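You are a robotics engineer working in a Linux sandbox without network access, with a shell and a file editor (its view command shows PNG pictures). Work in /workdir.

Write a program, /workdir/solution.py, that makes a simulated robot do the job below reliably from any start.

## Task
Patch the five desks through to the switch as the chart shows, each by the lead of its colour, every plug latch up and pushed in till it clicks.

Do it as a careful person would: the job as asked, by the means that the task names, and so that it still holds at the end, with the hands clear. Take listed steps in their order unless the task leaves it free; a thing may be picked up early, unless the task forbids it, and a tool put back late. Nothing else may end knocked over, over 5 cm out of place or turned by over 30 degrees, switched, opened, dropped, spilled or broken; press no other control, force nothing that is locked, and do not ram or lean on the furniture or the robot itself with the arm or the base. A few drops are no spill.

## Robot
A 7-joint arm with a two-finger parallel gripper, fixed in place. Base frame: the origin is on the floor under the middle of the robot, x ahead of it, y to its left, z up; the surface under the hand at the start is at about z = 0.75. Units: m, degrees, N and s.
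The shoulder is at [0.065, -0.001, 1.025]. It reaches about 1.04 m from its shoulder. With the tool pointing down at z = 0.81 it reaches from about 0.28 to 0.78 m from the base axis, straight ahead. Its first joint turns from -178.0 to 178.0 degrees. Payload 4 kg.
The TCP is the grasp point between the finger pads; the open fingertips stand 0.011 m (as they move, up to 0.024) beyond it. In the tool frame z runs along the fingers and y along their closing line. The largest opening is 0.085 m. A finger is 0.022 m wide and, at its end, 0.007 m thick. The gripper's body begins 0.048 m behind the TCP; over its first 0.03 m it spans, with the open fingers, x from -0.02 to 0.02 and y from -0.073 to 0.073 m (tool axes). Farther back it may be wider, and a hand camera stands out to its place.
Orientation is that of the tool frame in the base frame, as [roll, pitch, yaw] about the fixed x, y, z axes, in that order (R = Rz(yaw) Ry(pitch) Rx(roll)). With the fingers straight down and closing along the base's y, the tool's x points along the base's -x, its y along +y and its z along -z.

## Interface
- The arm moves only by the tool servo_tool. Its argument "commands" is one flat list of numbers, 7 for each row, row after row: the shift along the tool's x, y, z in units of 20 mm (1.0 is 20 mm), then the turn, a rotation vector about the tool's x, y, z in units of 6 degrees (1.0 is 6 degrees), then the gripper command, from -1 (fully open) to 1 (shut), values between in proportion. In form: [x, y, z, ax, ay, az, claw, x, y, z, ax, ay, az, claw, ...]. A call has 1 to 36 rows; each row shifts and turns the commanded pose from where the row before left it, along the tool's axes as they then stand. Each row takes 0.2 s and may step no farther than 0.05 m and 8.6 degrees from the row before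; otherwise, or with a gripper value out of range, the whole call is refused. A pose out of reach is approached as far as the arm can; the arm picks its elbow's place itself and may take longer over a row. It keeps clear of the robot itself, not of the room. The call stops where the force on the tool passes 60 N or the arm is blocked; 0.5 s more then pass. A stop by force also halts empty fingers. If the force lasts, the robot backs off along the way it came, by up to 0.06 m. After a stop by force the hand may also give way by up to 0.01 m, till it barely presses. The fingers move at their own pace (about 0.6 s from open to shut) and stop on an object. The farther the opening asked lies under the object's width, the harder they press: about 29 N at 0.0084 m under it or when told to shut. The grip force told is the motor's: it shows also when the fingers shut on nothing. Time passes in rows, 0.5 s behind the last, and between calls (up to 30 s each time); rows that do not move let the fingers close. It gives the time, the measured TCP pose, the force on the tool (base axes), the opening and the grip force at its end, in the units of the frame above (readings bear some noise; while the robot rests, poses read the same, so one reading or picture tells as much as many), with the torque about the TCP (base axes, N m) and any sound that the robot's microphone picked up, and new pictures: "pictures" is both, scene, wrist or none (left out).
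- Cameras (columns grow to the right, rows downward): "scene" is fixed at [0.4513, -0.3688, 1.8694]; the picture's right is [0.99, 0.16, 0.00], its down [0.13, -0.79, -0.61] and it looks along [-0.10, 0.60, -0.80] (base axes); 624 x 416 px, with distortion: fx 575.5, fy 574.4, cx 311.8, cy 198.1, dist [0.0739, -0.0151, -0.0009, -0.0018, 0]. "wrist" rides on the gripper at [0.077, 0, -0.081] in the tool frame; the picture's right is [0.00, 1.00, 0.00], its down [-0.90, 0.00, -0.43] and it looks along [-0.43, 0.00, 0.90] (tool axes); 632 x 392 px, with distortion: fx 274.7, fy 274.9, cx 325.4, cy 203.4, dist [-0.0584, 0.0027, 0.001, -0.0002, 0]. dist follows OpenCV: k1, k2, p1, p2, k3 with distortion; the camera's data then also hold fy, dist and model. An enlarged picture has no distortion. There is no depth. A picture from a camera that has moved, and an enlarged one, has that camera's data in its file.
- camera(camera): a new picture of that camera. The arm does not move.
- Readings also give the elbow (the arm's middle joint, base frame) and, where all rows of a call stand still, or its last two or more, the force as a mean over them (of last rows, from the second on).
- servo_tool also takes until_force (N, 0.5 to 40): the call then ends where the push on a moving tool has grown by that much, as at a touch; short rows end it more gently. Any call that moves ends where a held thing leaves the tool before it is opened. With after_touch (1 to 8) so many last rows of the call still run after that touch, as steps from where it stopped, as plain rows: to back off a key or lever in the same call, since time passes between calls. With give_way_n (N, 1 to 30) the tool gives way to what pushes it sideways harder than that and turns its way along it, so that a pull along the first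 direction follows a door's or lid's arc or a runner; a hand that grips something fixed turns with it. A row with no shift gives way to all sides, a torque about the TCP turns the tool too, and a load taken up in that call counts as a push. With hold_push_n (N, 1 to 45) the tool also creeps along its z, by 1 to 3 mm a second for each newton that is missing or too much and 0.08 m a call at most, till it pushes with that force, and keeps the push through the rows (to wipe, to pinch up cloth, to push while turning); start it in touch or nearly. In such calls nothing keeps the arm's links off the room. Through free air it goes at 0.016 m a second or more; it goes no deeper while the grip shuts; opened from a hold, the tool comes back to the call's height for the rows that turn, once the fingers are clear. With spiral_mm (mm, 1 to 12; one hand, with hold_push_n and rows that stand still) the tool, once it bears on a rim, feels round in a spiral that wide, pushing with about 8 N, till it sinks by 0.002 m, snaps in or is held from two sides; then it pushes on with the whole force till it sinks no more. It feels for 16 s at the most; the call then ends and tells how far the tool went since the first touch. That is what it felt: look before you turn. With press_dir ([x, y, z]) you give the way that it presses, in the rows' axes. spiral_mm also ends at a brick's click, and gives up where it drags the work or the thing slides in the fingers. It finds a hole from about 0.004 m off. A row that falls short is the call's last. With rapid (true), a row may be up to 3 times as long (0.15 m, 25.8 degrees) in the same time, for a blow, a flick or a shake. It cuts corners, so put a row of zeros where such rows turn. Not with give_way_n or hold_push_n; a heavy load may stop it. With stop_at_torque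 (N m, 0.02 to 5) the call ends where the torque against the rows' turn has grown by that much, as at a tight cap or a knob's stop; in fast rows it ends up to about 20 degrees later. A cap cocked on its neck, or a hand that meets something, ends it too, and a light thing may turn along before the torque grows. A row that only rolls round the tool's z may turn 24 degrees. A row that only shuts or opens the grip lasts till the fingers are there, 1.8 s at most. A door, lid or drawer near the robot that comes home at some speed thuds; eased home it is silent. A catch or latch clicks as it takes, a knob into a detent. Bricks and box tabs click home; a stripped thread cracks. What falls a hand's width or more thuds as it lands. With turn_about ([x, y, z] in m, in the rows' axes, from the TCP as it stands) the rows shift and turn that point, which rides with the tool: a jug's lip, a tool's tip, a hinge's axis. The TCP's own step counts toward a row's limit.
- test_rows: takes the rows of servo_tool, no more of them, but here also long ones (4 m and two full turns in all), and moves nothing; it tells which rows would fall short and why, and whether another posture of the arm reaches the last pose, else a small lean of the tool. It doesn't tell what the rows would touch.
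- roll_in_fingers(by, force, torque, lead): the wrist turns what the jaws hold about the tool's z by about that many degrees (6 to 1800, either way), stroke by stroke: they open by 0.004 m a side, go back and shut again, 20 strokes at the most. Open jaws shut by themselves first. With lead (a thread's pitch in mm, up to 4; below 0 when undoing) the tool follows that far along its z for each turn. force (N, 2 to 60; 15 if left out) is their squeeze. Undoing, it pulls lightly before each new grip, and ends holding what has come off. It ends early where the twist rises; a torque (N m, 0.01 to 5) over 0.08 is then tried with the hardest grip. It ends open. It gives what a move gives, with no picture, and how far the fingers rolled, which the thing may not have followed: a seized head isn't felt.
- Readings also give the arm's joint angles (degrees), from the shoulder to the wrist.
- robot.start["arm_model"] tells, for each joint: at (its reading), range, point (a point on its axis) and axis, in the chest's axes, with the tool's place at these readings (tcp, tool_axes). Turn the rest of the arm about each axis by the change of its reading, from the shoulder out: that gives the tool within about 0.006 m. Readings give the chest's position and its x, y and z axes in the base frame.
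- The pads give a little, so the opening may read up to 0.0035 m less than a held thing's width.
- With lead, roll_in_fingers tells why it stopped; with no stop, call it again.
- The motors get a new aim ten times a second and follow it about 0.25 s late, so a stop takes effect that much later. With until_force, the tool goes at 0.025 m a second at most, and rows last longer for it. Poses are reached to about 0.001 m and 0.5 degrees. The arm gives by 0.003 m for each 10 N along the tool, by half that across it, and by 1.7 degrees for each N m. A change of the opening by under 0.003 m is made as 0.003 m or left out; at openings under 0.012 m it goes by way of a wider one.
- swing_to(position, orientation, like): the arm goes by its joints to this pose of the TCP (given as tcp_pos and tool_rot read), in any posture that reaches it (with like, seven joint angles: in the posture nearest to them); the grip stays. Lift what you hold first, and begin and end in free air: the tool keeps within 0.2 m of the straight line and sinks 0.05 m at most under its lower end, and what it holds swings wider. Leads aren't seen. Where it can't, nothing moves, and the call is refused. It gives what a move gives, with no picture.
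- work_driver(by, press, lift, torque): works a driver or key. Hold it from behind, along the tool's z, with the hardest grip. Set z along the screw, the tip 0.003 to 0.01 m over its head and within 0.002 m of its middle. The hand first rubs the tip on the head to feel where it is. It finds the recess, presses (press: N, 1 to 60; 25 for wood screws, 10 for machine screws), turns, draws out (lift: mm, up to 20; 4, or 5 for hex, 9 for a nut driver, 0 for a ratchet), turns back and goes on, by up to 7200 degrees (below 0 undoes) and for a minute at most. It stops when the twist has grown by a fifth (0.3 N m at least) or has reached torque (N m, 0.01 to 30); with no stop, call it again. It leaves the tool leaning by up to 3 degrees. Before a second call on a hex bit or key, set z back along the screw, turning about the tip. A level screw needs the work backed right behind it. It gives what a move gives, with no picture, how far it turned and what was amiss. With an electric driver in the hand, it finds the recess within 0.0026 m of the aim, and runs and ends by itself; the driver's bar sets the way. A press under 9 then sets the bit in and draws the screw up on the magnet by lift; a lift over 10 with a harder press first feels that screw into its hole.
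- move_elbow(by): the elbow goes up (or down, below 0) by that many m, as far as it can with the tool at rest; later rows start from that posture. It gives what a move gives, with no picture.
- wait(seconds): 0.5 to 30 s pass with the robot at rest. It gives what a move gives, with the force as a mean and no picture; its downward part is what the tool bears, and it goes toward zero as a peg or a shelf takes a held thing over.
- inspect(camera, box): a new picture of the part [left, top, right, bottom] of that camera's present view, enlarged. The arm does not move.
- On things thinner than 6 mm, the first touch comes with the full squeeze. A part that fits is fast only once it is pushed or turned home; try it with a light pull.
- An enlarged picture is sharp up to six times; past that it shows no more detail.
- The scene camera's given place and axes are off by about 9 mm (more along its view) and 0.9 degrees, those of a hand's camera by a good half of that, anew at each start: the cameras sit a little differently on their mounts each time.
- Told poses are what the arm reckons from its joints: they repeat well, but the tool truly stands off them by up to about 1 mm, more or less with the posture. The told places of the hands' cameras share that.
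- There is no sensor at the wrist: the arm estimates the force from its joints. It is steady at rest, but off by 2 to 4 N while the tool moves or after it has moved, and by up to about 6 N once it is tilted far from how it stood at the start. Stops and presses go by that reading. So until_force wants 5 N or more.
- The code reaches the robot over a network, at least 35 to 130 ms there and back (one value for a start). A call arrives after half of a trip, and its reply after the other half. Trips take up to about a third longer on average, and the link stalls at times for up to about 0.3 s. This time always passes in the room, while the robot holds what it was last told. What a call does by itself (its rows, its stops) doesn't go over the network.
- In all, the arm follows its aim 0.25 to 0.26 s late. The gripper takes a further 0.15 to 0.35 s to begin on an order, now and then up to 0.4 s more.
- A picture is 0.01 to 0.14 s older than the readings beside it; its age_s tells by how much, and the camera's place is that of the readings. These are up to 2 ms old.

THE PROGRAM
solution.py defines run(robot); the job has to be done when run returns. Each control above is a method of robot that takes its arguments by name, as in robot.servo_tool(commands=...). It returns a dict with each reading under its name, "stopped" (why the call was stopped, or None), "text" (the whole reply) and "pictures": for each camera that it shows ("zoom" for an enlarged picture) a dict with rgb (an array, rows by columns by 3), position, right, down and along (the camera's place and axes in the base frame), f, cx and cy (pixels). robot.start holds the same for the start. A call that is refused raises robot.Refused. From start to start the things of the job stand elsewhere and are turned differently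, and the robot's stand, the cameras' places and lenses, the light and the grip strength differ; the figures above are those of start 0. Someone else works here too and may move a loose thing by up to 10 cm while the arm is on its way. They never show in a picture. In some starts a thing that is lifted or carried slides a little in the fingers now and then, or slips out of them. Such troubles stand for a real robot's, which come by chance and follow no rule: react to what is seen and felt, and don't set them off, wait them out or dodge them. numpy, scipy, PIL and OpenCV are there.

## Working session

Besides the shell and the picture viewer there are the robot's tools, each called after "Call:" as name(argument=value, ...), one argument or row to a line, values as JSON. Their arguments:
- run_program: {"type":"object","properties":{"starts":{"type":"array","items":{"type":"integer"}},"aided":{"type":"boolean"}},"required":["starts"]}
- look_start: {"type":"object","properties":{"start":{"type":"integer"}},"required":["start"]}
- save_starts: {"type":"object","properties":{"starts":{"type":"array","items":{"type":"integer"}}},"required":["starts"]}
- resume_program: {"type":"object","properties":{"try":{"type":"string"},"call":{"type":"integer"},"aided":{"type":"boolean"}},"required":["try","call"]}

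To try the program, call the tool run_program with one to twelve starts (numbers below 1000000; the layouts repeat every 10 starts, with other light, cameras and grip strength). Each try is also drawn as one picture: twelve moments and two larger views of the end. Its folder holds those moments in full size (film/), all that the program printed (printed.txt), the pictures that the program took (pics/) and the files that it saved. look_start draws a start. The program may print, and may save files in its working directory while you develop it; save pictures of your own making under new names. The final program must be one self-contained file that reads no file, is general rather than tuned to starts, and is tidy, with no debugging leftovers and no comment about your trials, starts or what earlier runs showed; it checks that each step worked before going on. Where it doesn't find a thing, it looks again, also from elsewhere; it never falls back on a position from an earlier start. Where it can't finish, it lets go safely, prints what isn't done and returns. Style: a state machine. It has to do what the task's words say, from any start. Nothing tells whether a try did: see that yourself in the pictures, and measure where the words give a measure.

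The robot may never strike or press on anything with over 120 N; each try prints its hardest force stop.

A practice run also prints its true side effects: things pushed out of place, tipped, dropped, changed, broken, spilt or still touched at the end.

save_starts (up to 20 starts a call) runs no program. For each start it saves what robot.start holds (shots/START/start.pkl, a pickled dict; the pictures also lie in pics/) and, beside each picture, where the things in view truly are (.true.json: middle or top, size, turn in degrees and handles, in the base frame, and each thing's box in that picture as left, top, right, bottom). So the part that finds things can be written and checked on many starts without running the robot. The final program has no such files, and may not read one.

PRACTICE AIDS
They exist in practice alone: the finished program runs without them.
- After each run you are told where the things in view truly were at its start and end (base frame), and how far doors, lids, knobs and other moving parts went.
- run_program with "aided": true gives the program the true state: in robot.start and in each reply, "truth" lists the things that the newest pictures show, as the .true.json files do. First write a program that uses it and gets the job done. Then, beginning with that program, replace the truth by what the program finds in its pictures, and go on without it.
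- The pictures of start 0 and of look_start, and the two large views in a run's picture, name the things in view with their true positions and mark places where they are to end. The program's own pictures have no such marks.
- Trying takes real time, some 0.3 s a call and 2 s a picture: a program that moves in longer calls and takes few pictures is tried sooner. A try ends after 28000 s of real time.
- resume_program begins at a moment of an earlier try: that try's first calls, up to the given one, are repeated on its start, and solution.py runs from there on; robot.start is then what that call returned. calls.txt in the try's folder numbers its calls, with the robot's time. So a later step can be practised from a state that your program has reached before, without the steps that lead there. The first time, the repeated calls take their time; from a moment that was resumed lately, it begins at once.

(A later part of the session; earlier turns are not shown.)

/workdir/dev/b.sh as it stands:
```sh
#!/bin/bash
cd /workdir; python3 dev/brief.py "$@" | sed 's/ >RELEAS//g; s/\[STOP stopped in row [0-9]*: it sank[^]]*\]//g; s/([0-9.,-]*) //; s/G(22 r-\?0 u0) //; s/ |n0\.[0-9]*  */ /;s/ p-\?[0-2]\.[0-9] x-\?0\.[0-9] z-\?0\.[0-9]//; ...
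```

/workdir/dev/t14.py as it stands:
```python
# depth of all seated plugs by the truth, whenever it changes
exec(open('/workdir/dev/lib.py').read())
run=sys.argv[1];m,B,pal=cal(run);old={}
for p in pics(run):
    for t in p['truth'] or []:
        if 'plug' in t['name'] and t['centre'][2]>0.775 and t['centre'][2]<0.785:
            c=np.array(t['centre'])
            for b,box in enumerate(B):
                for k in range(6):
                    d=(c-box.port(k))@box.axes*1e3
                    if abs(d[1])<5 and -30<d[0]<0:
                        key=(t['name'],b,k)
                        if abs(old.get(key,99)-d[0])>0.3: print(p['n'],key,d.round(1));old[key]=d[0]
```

Call:
run_program(
  starts=[260,261,262,263,264,265,266,267,268,269,272,282],
  aided=true,
)

```text
start 260: the program ran to its end; ended at 1205 s after 462 calls; force stops 0; side effects: none; picture: runs/033_start260/film.png
truly, at the start (base frame, m): yellow patch lead middle [0.587, 0.305, 0.753]; yellow plug middle [0.453, 0.385, 0.756], turned 62.0 degrees; yellow plug middle [0.472, 0.422, 0.756], turned 62.0 degrees; blue patch lead middle [0.447, 0.111, 0.753]; blue plug middle [0.34, 0.232, 0.756], turned 34.0 degrees; blue plug middle [0.375, 0.255, 0.756], turned 34.0 degrees; red patch lead middle [0.26, 0.569, 0.753]; red plug middle [0.363, 0.444, 0.756], turned -133.0 degrees; red plug middle [0.392, 0.475, 0.756], turned -133.0 degrees; green patch lead middle [0.116, 0.514, 0.753]; green plug middle [0.257, 0.434, 0.756], turned -112.0 degrees; green plug middle [0.272, 0.473, 0.756], turned -112.0 degrees; orange patch lead middle [0.147, 0.363, 0.752]; orange plug middle [0.287, 0.282, 0.756], turned -113.0 degrees; orange plug middle [0.303, 0.321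, 0.756], turned -113.0 degrees
truly, at the end (base frame, m): yellow patch lead middle [0.318, 0.411, 0.763]; yellow plug middle [0.298, 0.622, 0.78], turned -44.0 degrees; yellow plug middle [0.537, 0.383, 0.78], turned -46.0 degrees; blue patch lead middle [0.311, 0.4, 0.764]; blue plug middle [0.325, 0.595, 0.78], turned -45.0 degrees; blue plug middle [0.51, 0.41, 0.78], turned -45.0 degrees; red patch lead middle [0.376, 0.354, 0.764]; red plug middle [0.591, 0.329, 0.78], turned -45.0 degrees; red plug middle [0.352, 0.568, 0.78], turned -44.0 degrees; green patch lead middle [0.368, 0.343, 0.763]; green plug middle [0.564, 0.356, 0.78], turned -46.0 degrees; green plug middle [0.379, 0.541, 0.78], turned -44.0 degrees; orange patch lead middle [0.44, 0.283, 0.761]; orange plug middle [0.644, 0.275, 0.78], turned -46.0 degrees; orange plug middle [0.433, 0.487, 0.78], turned -44.0 degrees

start 261: the program ran to its end; ended at 1104 s after 422 calls; force stops 0; side effects: none; picture: runs/033_start261/film.png
truly, at the start (base frame, m): yellow patch lead middle [0.483, 0.253, 0.754]; yellow plug middle [0.414, 0.399, 0.756], turned 16.0 degrees; yellow plug middle [0.454, 0.41, 0.756], turned 16.0 degrees; blue patch lead middle [0.61, 0.191, 0.753]; blue plug middle [0.484, 0.293, 0.756], turned 44.0 degrees; blue plug middle [0.514, 0.322, 0.756], turned 44.0 degrees; red patch lead middle [0.318, 0.61, 0.754]; red plug middle [0.416, 0.478, 0.756], turned -143.0 degrees; red plug middle [0.44, 0.51, 0.756], turned -135.0 degrees; green patch lead middle [0.246, 0.644, 0.754]; green plug middle [0.28, 0.49, 0.756], turned -155.0 degrees; green plug middle [0.347, 0.511, 0.756], turned -141.0 degrees; orange patch lead middle [0.226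, 0.466, 0.753]; orange plug middle [0.292, 0.318, 0.756], turned -149.0 degrees; orange plug middle [0.327, 0.34, 0.756], turned -148.0 degrees
truly, at the end (base frame, m): yellow patch lead middle [0.356, 0.44, 0.76]; yellow plug middle [0.333, 0.657, 0.78], turned -44.0 degrees; yellow plug middle [0.572, 0.418, 0.78], turned -46.0 degrees; blue patch lead middle [0.348, 0.435, 0.764]; blue plug middle [0.36, 0.63, 0.78], turned -45.0 degrees; blue plug middle [0.545, 0.445, 0.78], turned -45.0 degrees; red patch lead middle [0.413, 0.445, 0.765]; red plug middle [0.626, 0.364, 0.78], turned -45.0 degrees; red plug middle [0.387, 0.603, 0.78], turned -44.0 degrees; green patch lead middle [0.391, 0.445, 0.762]; green plug middle [0.599, 0.391, 0.78], turned -45.0 degrees; green plug middle [0.414, 0.577, 0.78], turned -45.0 degrees; orange patch lead middle [0.473, 0.319, 0.764]; orange plug middle [0.68, 0.311, 0.78], turned -45.0 degrees; orange plug middle [0.468, 0.523, 0.78], turned -45.0 degrees

start 262: the program ran to its end; ended at 1156 s after 456 calls; force stops 0; side effects: none; picture: runs/033_start262/film.png
truly, at the start (base frame, m): yellow patch lead middle [0.67, 0.162, 0.754]; yellow plug middle [0.58, 0.294, 0.756], turned 25.0 degrees; yellow plug middle [0.604, 0.31, 0.756], turned 33.0 degrees; blue patch lead middle [0.577, 0.153, 0.754]; blue plug middle [0.429, 0.2, 0.756], turned 57.0 degrees; blue plug middle [0.436, 0.244, 0.756], turned 62.0 degrees; red patch lead middle [0.224, 0.513, 0.755]; red plug middle [0.362, 0.427, 0.756], turned -112.0 degrees; red plug middle [0.378, 0.467, 0.757], turned -115.0 degrees; green patch lead middle [0.252, 0.547, 0.753]; green plug middle [0.269, 0.382, 0.756],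 turned -164.0 degrees; green plug middle [0.337, 0.407, 0.758], turned -161.0 degrees; orange patch lead middle [0.163, 0.35, 0.752]; orange plug middle [0.294, 0.256, 0.756], turned -118.0 degrees; orange plug middle [0.314, 0.293, 0.756], turned -118.0 degrees
truly, at the end (base frame, m): yellow patch lead middle [0.356, 0.372, 0.765]; yellow plug middle [0.333, 0.587, 0.78], turned -45.0 degrees; yellow plug middle [0.572, 0.348, 0.78], turned -46.0 degrees; blue patch lead middle [0.349, 0.363, 0.762]; blue plug middle [0.36, 0.56, 0.78], turned -44.0 degrees; blue plug middle [0.546, 0.374, 0.78], turned -45.0 degrees; red patch lead middle [0.412, 0.319, 0.763]; red plug middle [0.626, 0.294, 0.78], turned -46.0 degrees; red plug middle [0.387, 0.532, 0.78], turned -43.0 degrees; green patch lead middle [0.402, 0.311, 0.762]; green plug middle [0.599, 0.321, 0.78], turned -46.0 degrees; green plug middle [0.414, 0.506, 0.78], turned -44.0 degrees; orange patch lead middle [0.476, 0.246, 0.761]; orange plug middle [0.68, 0.24, 0.78], turned -46.0 degrees; orange plug middle [0.468, 0.452, 0.78], turned -44.0 degrees

start 263: the program ran to its end; ended at 1381 s after 492 calls; force stops 0; side effects: none; picture: runs/033_start263/film.png
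truly, at the start (base frame, m): yellow patch lead middle [0.553, 0.195, 0.753]; yellow plug middle [0.417, 0.283, 0.756], turned 50.0 degrees; yellow plug middle [0.444, 0.315, 0.756], turned 50.0 degrees; blue patch lead middle [0.434, 0.209, 0.753]; blue plug middle [0.287, 0.254, 0.756], turned 80.0 degrees; blue plug middle [0.294, 0.295, 0.756], turned 80.0 degrees; red patch lead middle [0.166, 0.67, 0.753]; red plug middle [0.233, 0.539, 0.756], turned -169.0 degrees; red plug middle [0.274, 0.547, 0.756], turned -169.0 degrees; green patch lead middle [0.168, 0.513, 0.753]; green plug middle [0.263, 0.382, 0.756], turned -137.0 degrees; green plug middle [0.293, 0.411, 0.756], turned -137.0 degrees; orange patch lead middle [0.067, 0.356, 0.749]; orange plug middle [0.214, 0.291, 0.756], turned -107.0 degrees; orange plug middle [0.226, 0.331, 0.756], turned -107.0 degrees
truly, at the end (base frame, m): yellow patch lead middle [0.253, 0.406, 0.763]; yellow plug middle [0.227, 0.622, 0.78], turned -45.0 degrees; yellow plug middle [0.466, 0.383, 0.78], turned -46.0 degrees; blue patch lead middle [0.234, 0.408, 0.764]; blue plug middle [0.254, 0.595, 0.78], turned -44.0 degrees; blue plug middle [0.439, 0.41, 0.78], turned -45.0 degrees; red patch lead middle [0.314, 0.345, 0.764]; red plug middle [0.52, 0.329, 0.78], turned -47.0 degrees; red plug middle [0.281, 0.568, 0.78], turned -44.0 degrees; green patch lead middle [0.297, 0.346, 0.762]; green plug middle [0.493, 0.356, 0.78], turned -46.0 degrees; green plug middle [0.308, 0.541, 0.78], turned -44.0 degrees; orange patch lead middle [0.369, 0.283, 0.761]; orange plug middle [0.574, 0.275, 0.78], turned -46.0 degrees; orange plug middle [0.362, 0.487, 0.78], turned -44.0 degrees

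start 264: the program ran to its end; ended at 1444 s after 518 calls; force stops 0; side effects: none; picture: runs/033_start264/film.png
truly, at the start (base frame, m): yellow patch lead middle [0.635, 0.203, 0.753]; yellow plug middle [0.49, 0.276, 0.756], turned 56.0 degrees; yellow plug middle [0.514, 0.311, 0.756], turned 56.0 degrees; blue patch lead middle [0.571, 0.059, 0.753]; blue plug middle [0.461, 0.178, 0.756], turned 35.0 degrees; blue plug middle [0.495, 0.202, 0.756], turned 35.0 degrees; red patch lead middle [0.252, 0.555, 0.753]; red plug middle [0.362, 0.436, 0.756], turned -130.0 degrees; red plug middle [0.389, 0.468, 0.756], turned -130.0 degrees; green patch lead middle [0.301, 0.451, 0.753]; green plug middle [0.39, 0.334, 0.756], turned -159.0 degrees; green plug middle [0.429, 0.349, 0.756], turned -159.0 degrees; orange patch lead middle [0.232, 0.377, 0.753]; orange plug middle [0.34, 0.257, 0.756], turned -130.0 degrees; orange plug middle [0.367, 0.289, 0.756], turned -130.0 degrees
truly, at the end (base frame, m): yellow patch lead middle [0.36, 0.372, 0.763]; yellow plug middle [0.333, 0.587, 0.78], turned -45.0 degrees; yellow plug middle [0.572, 0.348, 0.78], turned -46.0 degrees; blue patch lead middle [0.347, 0.364, 0.765]; blue plug middle [0.36, 0.56, 0.78], turned -44.0 degrees; blue plug middle [0.545, 0.374, 0.78], turned -45.0 degrees; red patch lead middle [0.426, 0.314, 0.765]; red plug middle [0.626, 0.294, 0.78], turned -45.0 degrees; red plug middle [0.387, 0.533, 0.78], turned -44.0 degrees; green patch lead middle [0.417, 0.301, 0.761]; green plug middle [0.599, 0.321, 0.78], turned -46.0 degrees; green plug middle [0.414, 0.506, 0.78], turned -44.0 degrees; orange patch lead middle [0.471, 0.248, 0.765]; orange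 plug middle [0.68, 0.24, 0.78], turned -45.0 degrees; orange plug middle [0.468, 0.452, 0.78], turned -45.0 degrees

start 265: the program ran to its end; ended at 1407 s after 522 calls; force stops 0; side effects: none; picture: runs/033_start265/film.png
truly, at the start (base frame, m): yellow patch lead middle [0.603, -0.126, 0.753]; yellow plug middle [0.546, 0.02, 0.756], turned 24.0 degrees; yellow plug middle [0.584, 0.037, 0.756], turned 24.0 degrees; blue patch lead middle [0.37, -0.124, 0.752]; blue plug middle [0.434, 0.024, 0.756], turned -31.0 degrees; blue plug middle [0.47, 0.003, 0.756], turned -31.0 degrees; red patch lead middle [0.632, 0.365, 0.753]; red plug middle [0.608, 0.21, 0.756], turned 169.0 degrees; red plug middle [0.649, 0.202, 0.756], turned 169.0 degrees; green patch lead middle [0.476, 0.395, 0.754]; green plug middle [0.472, 0.235, 0.756], turned -175.0 degrees; green plug middle [0.5, 0.234, 0.756], turned -178.0 degrees; orange patch lead middle [0.427, 0.279, 0.753]; orange plug middle [0.399, 0.116, 0.756], turned 177.0 degrees; orange plug middle [0.441, 0.122, 0.756], turned 176.0 degrees
truly, at the end (base frame, m): yellow patch lead middle [0.515, 0.166, 0.765]; yellow plug middle [0.65, 0.329, 0.78], turned -89.0 degrees; yellow plug middle [0.65, -0.009, 0.78], turned -91.0 degrees; blue patch lead middle [0.505, 0.159, 0.761]; blue plug middle [0.65, 0.291, 0.78], turned -89.0 degrees; blue plug middle [0.65, 0.029, 0.78], turned -91.0 degrees; red patch lead middle [0.517, 0.08, 0.762]; red plug middle [0.65, -0.085, 0.78], turned -91.0 degrees; red plug middle [0.65, 0.253, 0.78], turned -89.0 degrees; green patch lead middle [0.503, 0.086, 0.768]; green plug middle [0.65, -0.047, 0.78], turned -90.0 degrees;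 green plug middle [0.65, 0.215, 0.78], turned -89.0 degrees; orange patch lead middle [0.509, -0.007, 0.764]; orange plug middle [0.65, -0.161, 0.78], turned -91.0 degrees; orange plug middle [0.65, 0.139, 0.78], turned -89.0 degrees

start 266: the program ran to its end; ended at 1319 s after 507 calls; force stops 0; side effects: none; picture: runs/033_start266/film.png
truly, at the start (base frame, m): yellow patch lead middle [0.563, 0.216, 0.753]; yellow plug middle [0.451, 0.333, 0.756], turned 36.0 degrees; yellow plug middle [0.485, 0.358, 0.756], turned 36.0 degrees; blue patch lead middle [0.427, 0.118, 0.753]; blue plug middle [0.285, 0.196, 0.756], turned 54.0 degrees; blue plug middle [0.31, 0.23, 0.756], turned 54.0 degrees; red patch lead middle [0.245, 0.482, 0.753]; red plug middle [0.376, 0.382, 0.756], turned -108.0 degrees; red plug middle [0.389, 0.422, 0.756], turned -108.0 degrees; green patch lead middle [0.097, 0.541, 0.754]; green plug middle [0.158, 0.399, 0.756], turned -136.0 degrees; green plug middle [0.225, 0.428, 0.756], turned -137.0 degrees; orange patch lead middle [0.151, 0.429, 0.753]; orange plug middle [0.258, 0.309, 0.756], turned -128.0 degrees; orange plug middle [0.286, 0.34, 0.756], turned -132.0 degrees
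truly, at the end (base frame, m): yellow patch lead middle [0.318, 0.355, 0.766]; yellow plug middle [0.263, 0.587, 0.78], turned -45.0 degrees; yellow plug middle [0.502, 0.347, 0.78], turned -43.0 degrees; blue patch lead middle [0.28, 0.36, 0.765]; blue plug middle [0.289, 0.56, 0.78], turned -45.0 degrees; blue plug middle [0.475, 0.374, 0.78], turned -46.0 degrees; red patch lead middle [0.339, 0.32, 0.763]; red plug middle [0.555, 0.294, 0.78], turned -46.0 degrees; red plug middle [0.317, 0.532, 0.78], turned -43.0 degrees; green patch lead middle [0.333, 0.31, 0.763]; green plug middle [0.529, 0.32, 0.78], turned -45.0 degrees; green plug middle [0.343, 0.506, 0.78], turned -44.0 degrees; orange patch lead middle [0.385, 0.292, 0.765]; orange plug middle [0.609, 0.24, 0.78], turned -46.0 degrees; orange plug middle [0.397, 0.452, 0.78], turned -45.0 degrees

start 267: the program ran to its end; ended at 1393 s after 505 calls; force stops 0; side effects: none; picture: runs/033_start267/film.png
truly, at the start (base frame, m): yellow patch lead middle [0.537, 0.365, 0.753]; yellow plug middle [0.403, 0.443, 0.756], turned 65.0 degrees; yellow plug middle [0.421, 0.481, 0.756], turned 65.0 degrees; blue patch lead middle [0.356, 0.221, 0.753]; blue plug middle [0.247, 0.341, 0.756], turned 35.0 degrees; blue plug middle [0.282, 0.365, 0.756], turned 35.0 degrees; red patch lead middle [0.162, 0.746, 0.753]; red plug middle [0.233, 0.607, 0.756], turned -156.0 degrees; red plug middle [0.272, 0.624, 0.756], turned -156.0 degrees; green patch lead middle [0.148, 0.579, 0.753]; green plug middle [0.229, 0.439, 0.756], turned -142.0 degrees; green plug middle [0.262, 0.465, 0.756], turned -142.0 degrees; orange patch lead middle [0.001, 0.623, 0.753]; orange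 plug middle [0.082, 0.483, 0.756], turned -143.0 degrees; orange plug middle [0.115, 0.509, 0.756], turned -143.0 degrees
truly, at the end (base frame, m): yellow patch lead middle [0.208, 0.523, 0.764]; yellow plug middle [0.192, 0.728, 0.78], turned -44.0 degrees; yellow plug middle [0.431, 0.489, 0.78], turned -45.0 degrees; blue patch lead middle [0.205, 0.506, 0.764]; blue plug middle [0.219, 0.701, 0.78], turned -44.0 degrees; blue plug middle [0.404, 0.516, 0.78], turned -45.0 degrees; red patch lead middle [0.273, 0.458, 0.763]; red plug middle [0.484, 0.435, 0.78], turned -46.0 degrees; red plug middle [0.246, 0.674, 0.78], turned -44.0 degrees; green patch lead middle [0.263, 0.451, 0.76]; green plug middle [0.458, 0.462, 0.78], turned -46.0 degrees; green plug middle [0.273, 0.647, 0.78], turned -44.0 degrees; orange patch lead middle [0.332, 0.389, 0.765]; orange plug middle [0.539, 0.381, 0.78], turned -45.0 degrees; orange plug middle [0.326, 0.594, 0.78], turned -44.0 degrees

start 268: the program ran to its end; ended at 1370 s after 527 calls; force stops 0; side effects: none; picture: runs/033_start268/film.png
truly, at the start (base frame, m): yellow patch lead middle [0.625, 0.266, 0.753]; yellow plug middle [0.486, 0.336, 0.756], turned 67.0 degrees; yellow plug middle [0.503, 0.375, 0.756], turned 67.0 degrees; blue patch lead middle [0.41, 0.187, 0.753]; blue plug middle [0.309, 0.313, 0.756], turned 31.0 degrees; blue plug middle [0.345, 0.335, 0.756], turned 31.0 degrees; red patch lead middle [0.239, 0.582, 0.754]; red plug middle [0.365, 0.48, 0.756], turned -122.0 degrees; red plug middle [0.385, 0.515, 0.756], turned -123.0 degrees; green patch lead middle [0.227, 0.583, 0.755]; green plug middle [0.261, 0.43, 0.756], turned -151.0 degrees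; green plug middle [0.307, 0.438, 0.756], turned -159.0 degrees; orange patch lead middle [0.095, 0.501, 0.753]; orange plug middle [0.188, 0.37, 0.756], turned -137.0 degrees; orange plug middle [0.219, 0.398, 0.756], turned -137.0 degrees
truly, at the end (base frame, m): yellow patch lead middle [0.283, 0.45, 0.767]; yellow plug middle [0.263, 0.657, 0.78], turned -44.0 degrees; yellow plug middle [0.501, 0.418, 0.78], turned -46.0 degrees; blue patch lead middle [0.278, 0.432, 0.765]; blue plug middle [0.29, 0.63, 0.78], turned -44.0 degrees; blue plug middle [0.475, 0.445, 0.78], turned -45.0 degrees; red patch lead middle [0.344, 0.385, 0.763]; red plug middle [0.555, 0.365, 0.78], turned -46.0 degrees; red plug middle [0.317, 0.603, 0.78], turned -44.0 degrees; green patch lead middle [0.344, 0.39, 0.769]; green plug middle [0.528, 0.392, 0.78], turned -46.0 degrees; green plug middle [0.343, 0.577, 0.78], turned -45.0 degrees; orange patch lead middle [0.401, 0.319, 0.767]; orange plug middle [0.609, 0.311, 0.78], turned -45.0 degrees; orange plug middle [0.397, 0.523, 0.78], turned -45.0 degrees

start 269: the program ran to its end; ended at 1421 s after 524 calls; force stops 0; side effects: none; picture: runs/033_start269/film.png
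truly, at the start (base frame, m): yellow patch lead middle [0.625, -0.08, 0.753]; yellow plug middle [0.57, 0.064, 0.756], turned 28.0 degrees; yellow plug middle [0.608, 0.083, 0.756], turned 28.0 degrees; blue patch lead middle [0.35, -0.108, 0.75]; blue plug middle [0.407, 0.044, 0.756], turned -28.0 degrees; blue plug middle [0.444, 0.024, 0.756], turned -28.0 degrees; red patch lead middle [0.64, 0.338, 0.753]; red plug middle [0.608, 0.187, 0.756], turned 161.0 degrees; red plug middle [0.647, 0.173, 0.756], turned 161.0 degrees; green patch lead middle [0.503, 0.298, 0.753]; green plug middle [0.499, 0.136, 0.756], turned -174.0 degrees; green plug middle [0.541, 0.14, 0.756], turned -174.0 degrees; orange patch lead middle [0.421, 0.335, 0.753]; orange plug middle [0.42, 0.174, 0.756], turned -173.0 degrees; orange plug middle [0.461, 0.179, 0.756], turned -173.0 degrees
truly, at the end (base frame, m): yellow patch lead middle [0.515, 0.168, 0.765]; yellow plug middle [0.65, 0.329, 0.78], turned -89.0 degrees; yellow plug middle [0.65, -0.009, 0.78], turned -91.0 degrees; blue patch lead middle [0.505, 0.16, 0.761]; blue plug middle [0.65, 0.291, 0.78], turned -89.0 degrees; blue plug middle [0.65, 0.029, 0.78], turned -91.0 degrees; red patch lead middle [0.517, 0.078, 0.763]; red plug middle [0.65, -0.085, 0.78], turned -91.0 degrees; red plug middle [0.65, 0.253, 0.78], turned -89.0 degrees; green patch lead middle [0.504, 0.084, 0.764]; green plug middle [0.65, -0.047, 0.78], turned -91.0 degrees; green plug middle [0.65, 0.215, 0.78], turned -89.0 degrees; orange patch lead middle [0.509, -0.008, 0.765]; orange plug middle [0.65, -0.161, 0.78], turned -90.0 degrees; orange plug middle [0.65, 0.139, 0.78], turned -90.0 degrees

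start 272: the program ran to its end; ended at 1093 s after 408 calls; force stops 0; side effects: none; picture: runs/033_start272/film.png
truly, at the start (base frame, m): yellow patch lead middle [0.67, 0.162, 0.754]; yellow plug middle [0.58, 0.294, 0.756], turned 25.0 degrees; yellow plug middle [0.604, 0.31, 0.756], turned 33.0 degrees; blue patch lead middle [0.577, 0.153, 0.754]; blue plug middle [0.429, 0.2, 0.756], turned 57.0 degrees; blue plug middle [0.436, 0.244, 0.756], turned 62.0 degrees; red patch lead middle [0.224, 0.513, 0.755]; red plug middle [0.362, 0.427, 0.756], turned -112.0 degrees; red plug middle [0.378, 0.467, 0.757], turned -115.0 degrees; green patch lead middle [0.252, 0.547, 0.753]; green plug middle [0.269, 0.382, 0.756], turned -164.0 degrees; green plug middle [0.337, 0.407, 0.758], turned -161.0 degrees; orange patch lead middle [0.163, 0.35, 0.752]; orange plug middle [0.294, 0.256, 0.756], turned -118.0 degrees; orange plug middle [0.314, 0.293, 0.756], turned -118.0 degrees
truly, at the end (base frame, m): yellow patch lead middle [0.357, 0.372, 0.763]; yellow plug middle [0.333, 0.587, 0.78], turned -45.0 degrees; yellow plug middle [0.572, 0.348, 0.78], turned -46.0 degrees; blue patch lead middle [0.352, 0.36, 0.766]; blue plug middle [0.36, 0.559, 0.78], turned -45.0 degrees; blue plug middle [0.546, 0.374, 0.78], turned -45.0 degrees; red patch lead middle [0.41, 0.32, 0.763]; red plug middle [0.626, 0.294, 0.78], turned -46.0 degrees; red plug middle [0.387, 0.532, 0.78], turned -44.0 degrees; green patch lead middle [0.399, 0.313, 0.762]; green plug middle [0.599, 0.321, 0.78], turned -46.0 degrees; green plug middle [0.414, 0.506, 0.78], turned -45.0 degrees; orange patch lead middle [0.468, 0.253, 0.762]; orange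 plug middle [0.68, 0.24, 0.78], turned -46.0 degrees; orange plug middle [0.468, 0.452, 0.78], turned -44.0 degrees

start 282: the program ran to its end; ended at 1470 s after 526 calls; force stops 0; side effects: none; picture: runs/033_start282/film.png
truly, at the start (base frame, m): yellow patch lead middle [0.67, 0.162, 0.754]; yellow plug middle [0.58, 0.294, 0.756], turned 25.0 degrees; yellow plug middle [0.604, 0.31, 0.756], turned 33.0 degrees; blue patch lead middle [0.577, 0.153, 0.754]; blue plug middle [0.429, 0.2, 0.756], turned 57.0 degrees; blue plug middle [0.436, 0.244, 0.756], turned 62.0 degrees; red patch lead middle [0.224, 0.513, 0.755]; red plug middle [0.362, 0.427, 0.756], turned -112.0 degrees; red plug middle [0.378, 0.467, 0.757], turned -115.0 degrees; green patch lead middle [0.252, 0.547, 0.753]; green plug middle [0.269, 0.382, 0.756], turned -164.0 degrees; green plug middle [0.337, 0.407, 0.758], turned -161.0 degrees; orange patch lead middle [0.163, 0.35, 0.752]; orange plug middle [0.294, 0.256, 0.756], turned -118.0 degrees; orange plug middle [0.314, 0.293, 0.756], turned -118.0 degrees
truly, at the end (base frame, m): yellow patch lead middle [0.358, 0.372, 0.764]; yellow plug middle [0.333, 0.587, 0.78], turned -45.0 degrees; yellow plug middle [0.572, 0.348, 0.78], turned -46.0 degrees; blue patch lead middle [0.35, 0.361, 0.765]; blue plug middle [0.36, 0.56, 0.78], turned -45.0 degrees; blue plug middle [0.546, 0.374, 0.78], turned -45.0 degrees; red patch lead middle [0.441, 0.35, 0.77]; red plug middle [0.626, 0.294, 0.78], turned -46.0 degrees; red plug middle [0.387, 0.532, 0.78], turned -43.0 degrees; green patch lead middle [0.405, 0.309, 0.761]; green plug middle [0.599, 0.321, 0.78], turned -46.0 degrees;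 green plug middle [0.414, 0.506, 0.78], turned -45.0 degrees; orange patch lead middle [0.476, 0.248, 0.76]; orange plug middle [0.68, 0.24, 0.78], turned -46.0 degrees; orange plug middle [0.468, 0.452, 0.78], turned -44.0 degrees
```

```bash
cd /workdir; W=130 dev/b.sh $(cd runs; ls -d 033*) | cut -c1-260 | head -110; for r in $(cd runs; ls -d 033*); do python3 dev/t14.py $r 2>&1 | tail -1 | cut -c1-200; done
```

```text
===== 033_start260
 SH2 SH1 h-1 SH0 h-1 SH0 h-0 [hoist 95 False]
80 ora>012; 106 ora>6; 135 HOI gre>010 -20 g4.0 [sway 0.0026]
162 gre>3 140 h4 D OK
190 gre>010; 219 red>009; 245 red>4 L; 271 HOI yel>2 120 g4.0 [sway 0.0000]
299 yel>2 D; 326 yel>007; 356 HOI blu>1 135 g4.0 [sway 0.0026] SHORT
384 blu>008 -50 D |a0.63 p6.1 x0.4 z1.1 k0.0 m7 P17! S-0.1k2.0(s0.52)
413 blu>1 -40 |a0.63 k0.0 m1  sp9 P17! CHECKS [time 1205.4 calls 462 rounds 18]
===== 033_start261
 SHORT SHORT SH4
39 yel>2; 66 yel>007 105 |a0.62 p-7.9 x-0.0 z-1.0 k0.0 m9 P17! S0.0k2.0(s0.51) SH1 h-1
107 gre>010; 133 red>009 -45 G(22 r8 u0) OK
160 red>4 -50 ROLL120 t90 g12.0 LOW >TURN_O [turn 90 [-60.0]]
180 red>4 -50 t77 LOW |a0.77 p11.8 x1.0 z2.9 k0.0 m9 P17 P24 P31 P38 S-0.0k2.0(s0.51)
208 gre>3 -70 h4 LOW OK
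233 HOI blu>1 130 g3.1 [sway 0.0316] SHORT
261 blu>008 D; 290 blu>1; 320 HOI ora>012 -65 g3.1 [sway 0.0645]
347 ora>012 D; 376 ora>6 -35 |a0.55 k0.0 m7 P17! CHECKS [time 1103.7 calls 422 rounds 16]
===== 033_start262
 SH0 [hoist 102 False]
41 ora>012; 67 ora>6; 96 red>009 -25 OK SH3 h-0
135 gre>010 -65 |a0.48 k0.0 m6 P17! S-1.2k2.0(s0.50) >REGRIP >PUSH P17 P24 P31 P38 [unhook [-17.7 131.8  50.4] [ 0.2 -2.   1.9]] S
180 red>4 30 s0.70 t89
187 TOW red>4 30 s0.72 tow [-104.2 144.] PULL [-176.1 108.9] 25 h4 g3.6
204 red>4 L; 231 gre>3 -55 h4 LOW |a0.68 p-7.3 x0.1 z0.7 k0.0 m1  sp6 P17 P24! S-0.3k2.0(s0.52)
260 HOI yel>2 95 g4.0 [sway -0.0572]
288 yel>2 130 t90 D OK
318 blu>1 -25 ROLL-120 t93 >PICK
320 blu>008 -65 ROLL-120 t82 >PICK
322 HOI blu>1 -25 g4.0 [sway 0.0104] SHORT
350 blu>008 D; 380 blu>1 L; 406 yel>007 125 |a0.62 k0.0 m-0  sp8 P17! CHECKS [time 1155.7 calls 456 rounds 17]
===== 033_start263
 SH3 SH0 h-0 SH1 h-0 SH2 h-0 [hoist 105 False]
82 ora>012; 112 ora>6; 143 gre>010; 171 gre>3; 202 HOI red>009 -65 g3.1 [sway 0.0946]
231 red>4 D; 261 red>009; 292 HOI yel>2 145 g3.6 [sway 0.0372]
322 yel>2 D; 352 yel>007; 383 HOI blu>1 150 g4.1 [sway -0.0052] SHORT
411 blu>008 -30 D |a0.70 p5.9 x0.4 z1.2 k0.0 m1  sp10 P17! S0.1k2.0(s0.53)
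442 blu>1 -20 h4 |a0.63 k0.0 m1  sp8 P17! CHECKS [time 1380.9 calls 492 rounds 18]
===== 033_start264
 SH2 SH4 h-0 SH3 h-1 SH0 h-1
76 gre>010; 102 gre>3; 131 HOI red>009 -40 g3.6 [sway 0.0502]
158 red>4 170 |a0.59 p5.8 x0.2 z-0.1 k0.0 m8 P17! S0.4k2.0(s0.53)
184 red>009; 214 HOI yel>2 140 g3.6 [sway 0.0920]
242 yel>2 D; 273 yel>007 130 ROLL120 t90 >TURN_O [turn 180 [-60.0]]
296 yel>007; 326 HOI blu>1 125 g3.9 [sway 0.0182] SHORT
354 blu>008 -40 D |a0.72 p5.7 x0.4 z0.7 k0.0 m7 P17! S-0.1k2.0(s0.52)
382 blu>1; 411 HOI ora>012 -40 g3.9 [sway 0.0026]
439 ora>012 D; 469 ora>6 -35 |a0.56 k0.0 m6 P17 P24! CHECKS [time 1444.3 calls 518 rounds 20]
===== 033_start265
 SH3 SH0 h-1 SH2 h-1 SH0 h-1 SH4 h-1 [hoist 121 False]
93 blu>1 55 |a0.60 k0.0 m1  sp8 P17! S5.2k2.0(s0.47)
121 blu>008; 152 red>009 -90 None >PICK
154 HOI red>4 -95 g4.1 [sway 0.0868]
181 red>009 -80 G(22 r0 u48) D |a0.63 p1.6 x1.0 z3.0 k0.0 t90 m-3 >ENTER m8 P17! S-0.5k2.0(s0.51)
213 red>4; 245 HOI yel>2 90 g4.1 [sway 0.0052] SHORT
273 yel>007 D; 301 yel>2; 332 HOI ora>012 -85 g4.1 [sway 0.0130]
360 ora>012 D; 387 ora>6; 416 HOI gre>010 -90 g3.6 [sway 0.0414]
444 gre>010 D; 473 gre>3 -70 |a0.83 k0.0 m0  sp8 P17! CHECKS [time 1407.2 calls 522 rounds 20]
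===== 033_start266
 SH1 SH0 h-1 SH2 h-1
67 red>009 -35 G(19 r0 u0) OK
96 red>4; 125 gre>010; 152 gre>3 -40 h3 OK SH1 SH0 h-0
211 ora>012; 239 ora>6 -25 LOW OK [hoist 211 False]
267 yel>2; 295 yel>007 80 s0.75 t90
302 TOW yel>007 80 s0.77 tow [ -60.1 -102.6] SWING [-123.9 -64.6] 0 g3.6
318 yel>007 70
325 TOW yel>007 75 tow [-152.2 -160.1] PULL [-229.6 -20.1] -55 h4 g0.0
338 yel>007 70 None >PICK
340 TOW yel>007 70 tow [-142.1 -199.2] PULL [-222.8 -382.2] 13 g3.2
356 TOW yel>007 85 tow [-180.6 -206.2] PULL [-260.5 -202.3] -13 g4.0
372 yel>007 L; 401 HOI blu>1 125 g4.0 [sway -0.0078]
429 blu>1 D; 458 blu>008 125 |a0.61 k0.0 m6 P17 P24! CHECKS [time 1318.9 calls 507 rounds 23]
===== 033_start267
 SHORT SHORT SH4 SH1 h-1 SH0 h-1 SH0 h-1 SH2 h-1
89 gre>010; 115 gre>3; 144 red>009 -50 None >PICK
146 HOI red>4 -50 g3.5 [sway 0.1258]
173 red>009 D; 200 red>4; 229 HOI yel>2 115 g3.8 [sway 0.0000]
256 yel>007; 285 yel>2; 316 HOI blu>1 125 g3.8 [sway 0.0052] SHORT
344 blu>008 D; 374 blu>1; 403 HOI ora>012 -55 g2.9 [sway 0.0599]
430 ora>012 D; 458 ora>6 -35 |a0.56 k0.0 m8 P17! CHECKS [time 1392.5 calls 505 rounds 20]
===== 033_start268
 SHORT SHORT SH4 SH1 h-0 SH0 h-0 SH0 h-0
81 gre>010; 107 red>009 -35 None >PICK
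109 HOI red>4 -30 g3.3 [sway -0.0052]
136 red>009 D; 163 red>4 -30 LOW |a0.69 p5.7 x0.4 z0.0 k0.0 t83 m8 P17! S-0.9k2.0(s0.50)
189 gre>3; 220 HOI yel>2 120 g3.9 [sway 0.0104] SHORT
248 yel>007 -50 |a0.64 p6.6 x0.4 z0.9 k0.0 m0 sp7 P17! S-0.8k2.0(s0.50)
275 yel>2 -30 [dip -16.5717] ROLL17 G(22 r5 u0) t90 |a0.67 p16.6 x-1.1 z-7.0 k0.0 m-1 >ENTER m1  sp8 P17! S-1.2k2.0(s0.49)
309 HOI blu>1 130 g3.9 [sway 0.0052] SHORT
337 blu>008 D; 365 blu>1 -35 |a0.63 k0.0 m-1  sp8 P17! S-1.3k2.0(s0.48) >REGRIP >PUSH P17 P24 P31 P38 [unhook [-21.7 -54.5  50.5] [2.7 2.1 2.3]] 
415 HOI ora>012 -45 g3.9 [sway -0.0025]
442 ora>012 D; 472 ora>6 -35 |a0.54 k0.0 m8 P17! CHECKS [time 1370.1 calls 519 rounds 19]
===== 033_start269
 SH4 SH3 h-1 SH0 h-0 SH0 h-1 SH2 h-1 [hoist 112 False]
101 blu>1; 129 blu>008; 160 HOI red>009 -95 g3.5 [sway 0.1050]
189 red>009 D; 219 red>4; 250 HOI gre>010 -90 g4.1 [sway 0.0759]
277 gre>010 D; 304 gre>3; 333 HOI yel>2 80 g4.1 [sway 0.0052]
360 yel>007 D; 389 yel>2; 418 HOI ora>012 -85 g4.1 [sway 0.0260]
446 ora>012 D; 474 ora>6 -80 |a0.50 k0.0 m0  sp10 P17! CHECKS [time 1420.8 calls 523 rounds 20]
===== 033_start272
 SH0 [hoist 104 False]
39 ora>012; 65 ora>6; 94 red>009 -25 OK SH3 h-1
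135 HOI gre>010 -55 g3.6 [sway 0.0245]
162 gre>3 155 h2 D OK
190 red>4; 219 gre>010; 250 HOI yel>2 95 g4.0 [sway 0.0026]
277 yel>2 120 t90 D OK
305 yel>007; 334 blu>1 145 cov G(22 r0 u18) OK
361 blu>008 140 LOW |a0.56 k0.0 m1 sp10 P17! CHECKS [time 1092.8 calls 408 rounds 15]
===== 033_start282
 SH0 SH1 h2 [hoist 104 False]
439 ('blue plug', 1, 0) [-12.7  -0.1   0.1]
400 ('orange plug', 1, 5) [-11.6   0.9   0.1]
432 ('yellow plug', 0, 0) [-13.6   1.9   0.2]
468 ('blue plug', 1, 0) [-12.2   0.4   0.3]
494 ('orange plug', 1, 5) [-12.1  -0.5  -0. ]
499 ('green plug', 1, 2) [-13.3  -0.1  -0.1]
483 ('blue plug', 0, 1) [-13.5   1.    0. ]
482 ('orange plug', 1, 5) [-12.3  -1.   -0.1]
496 ('orange plug', 1, 5) [-12.5   0.2   0.3]
500 ('orange plug', 1, 5) [-13.2  -0.3   0.1]
384 ('blue plug', 0, 1) [-13.1   1.    0. ]
502 ('blue plug', 0, 1) [-12.8   0.8  -0. ]
```

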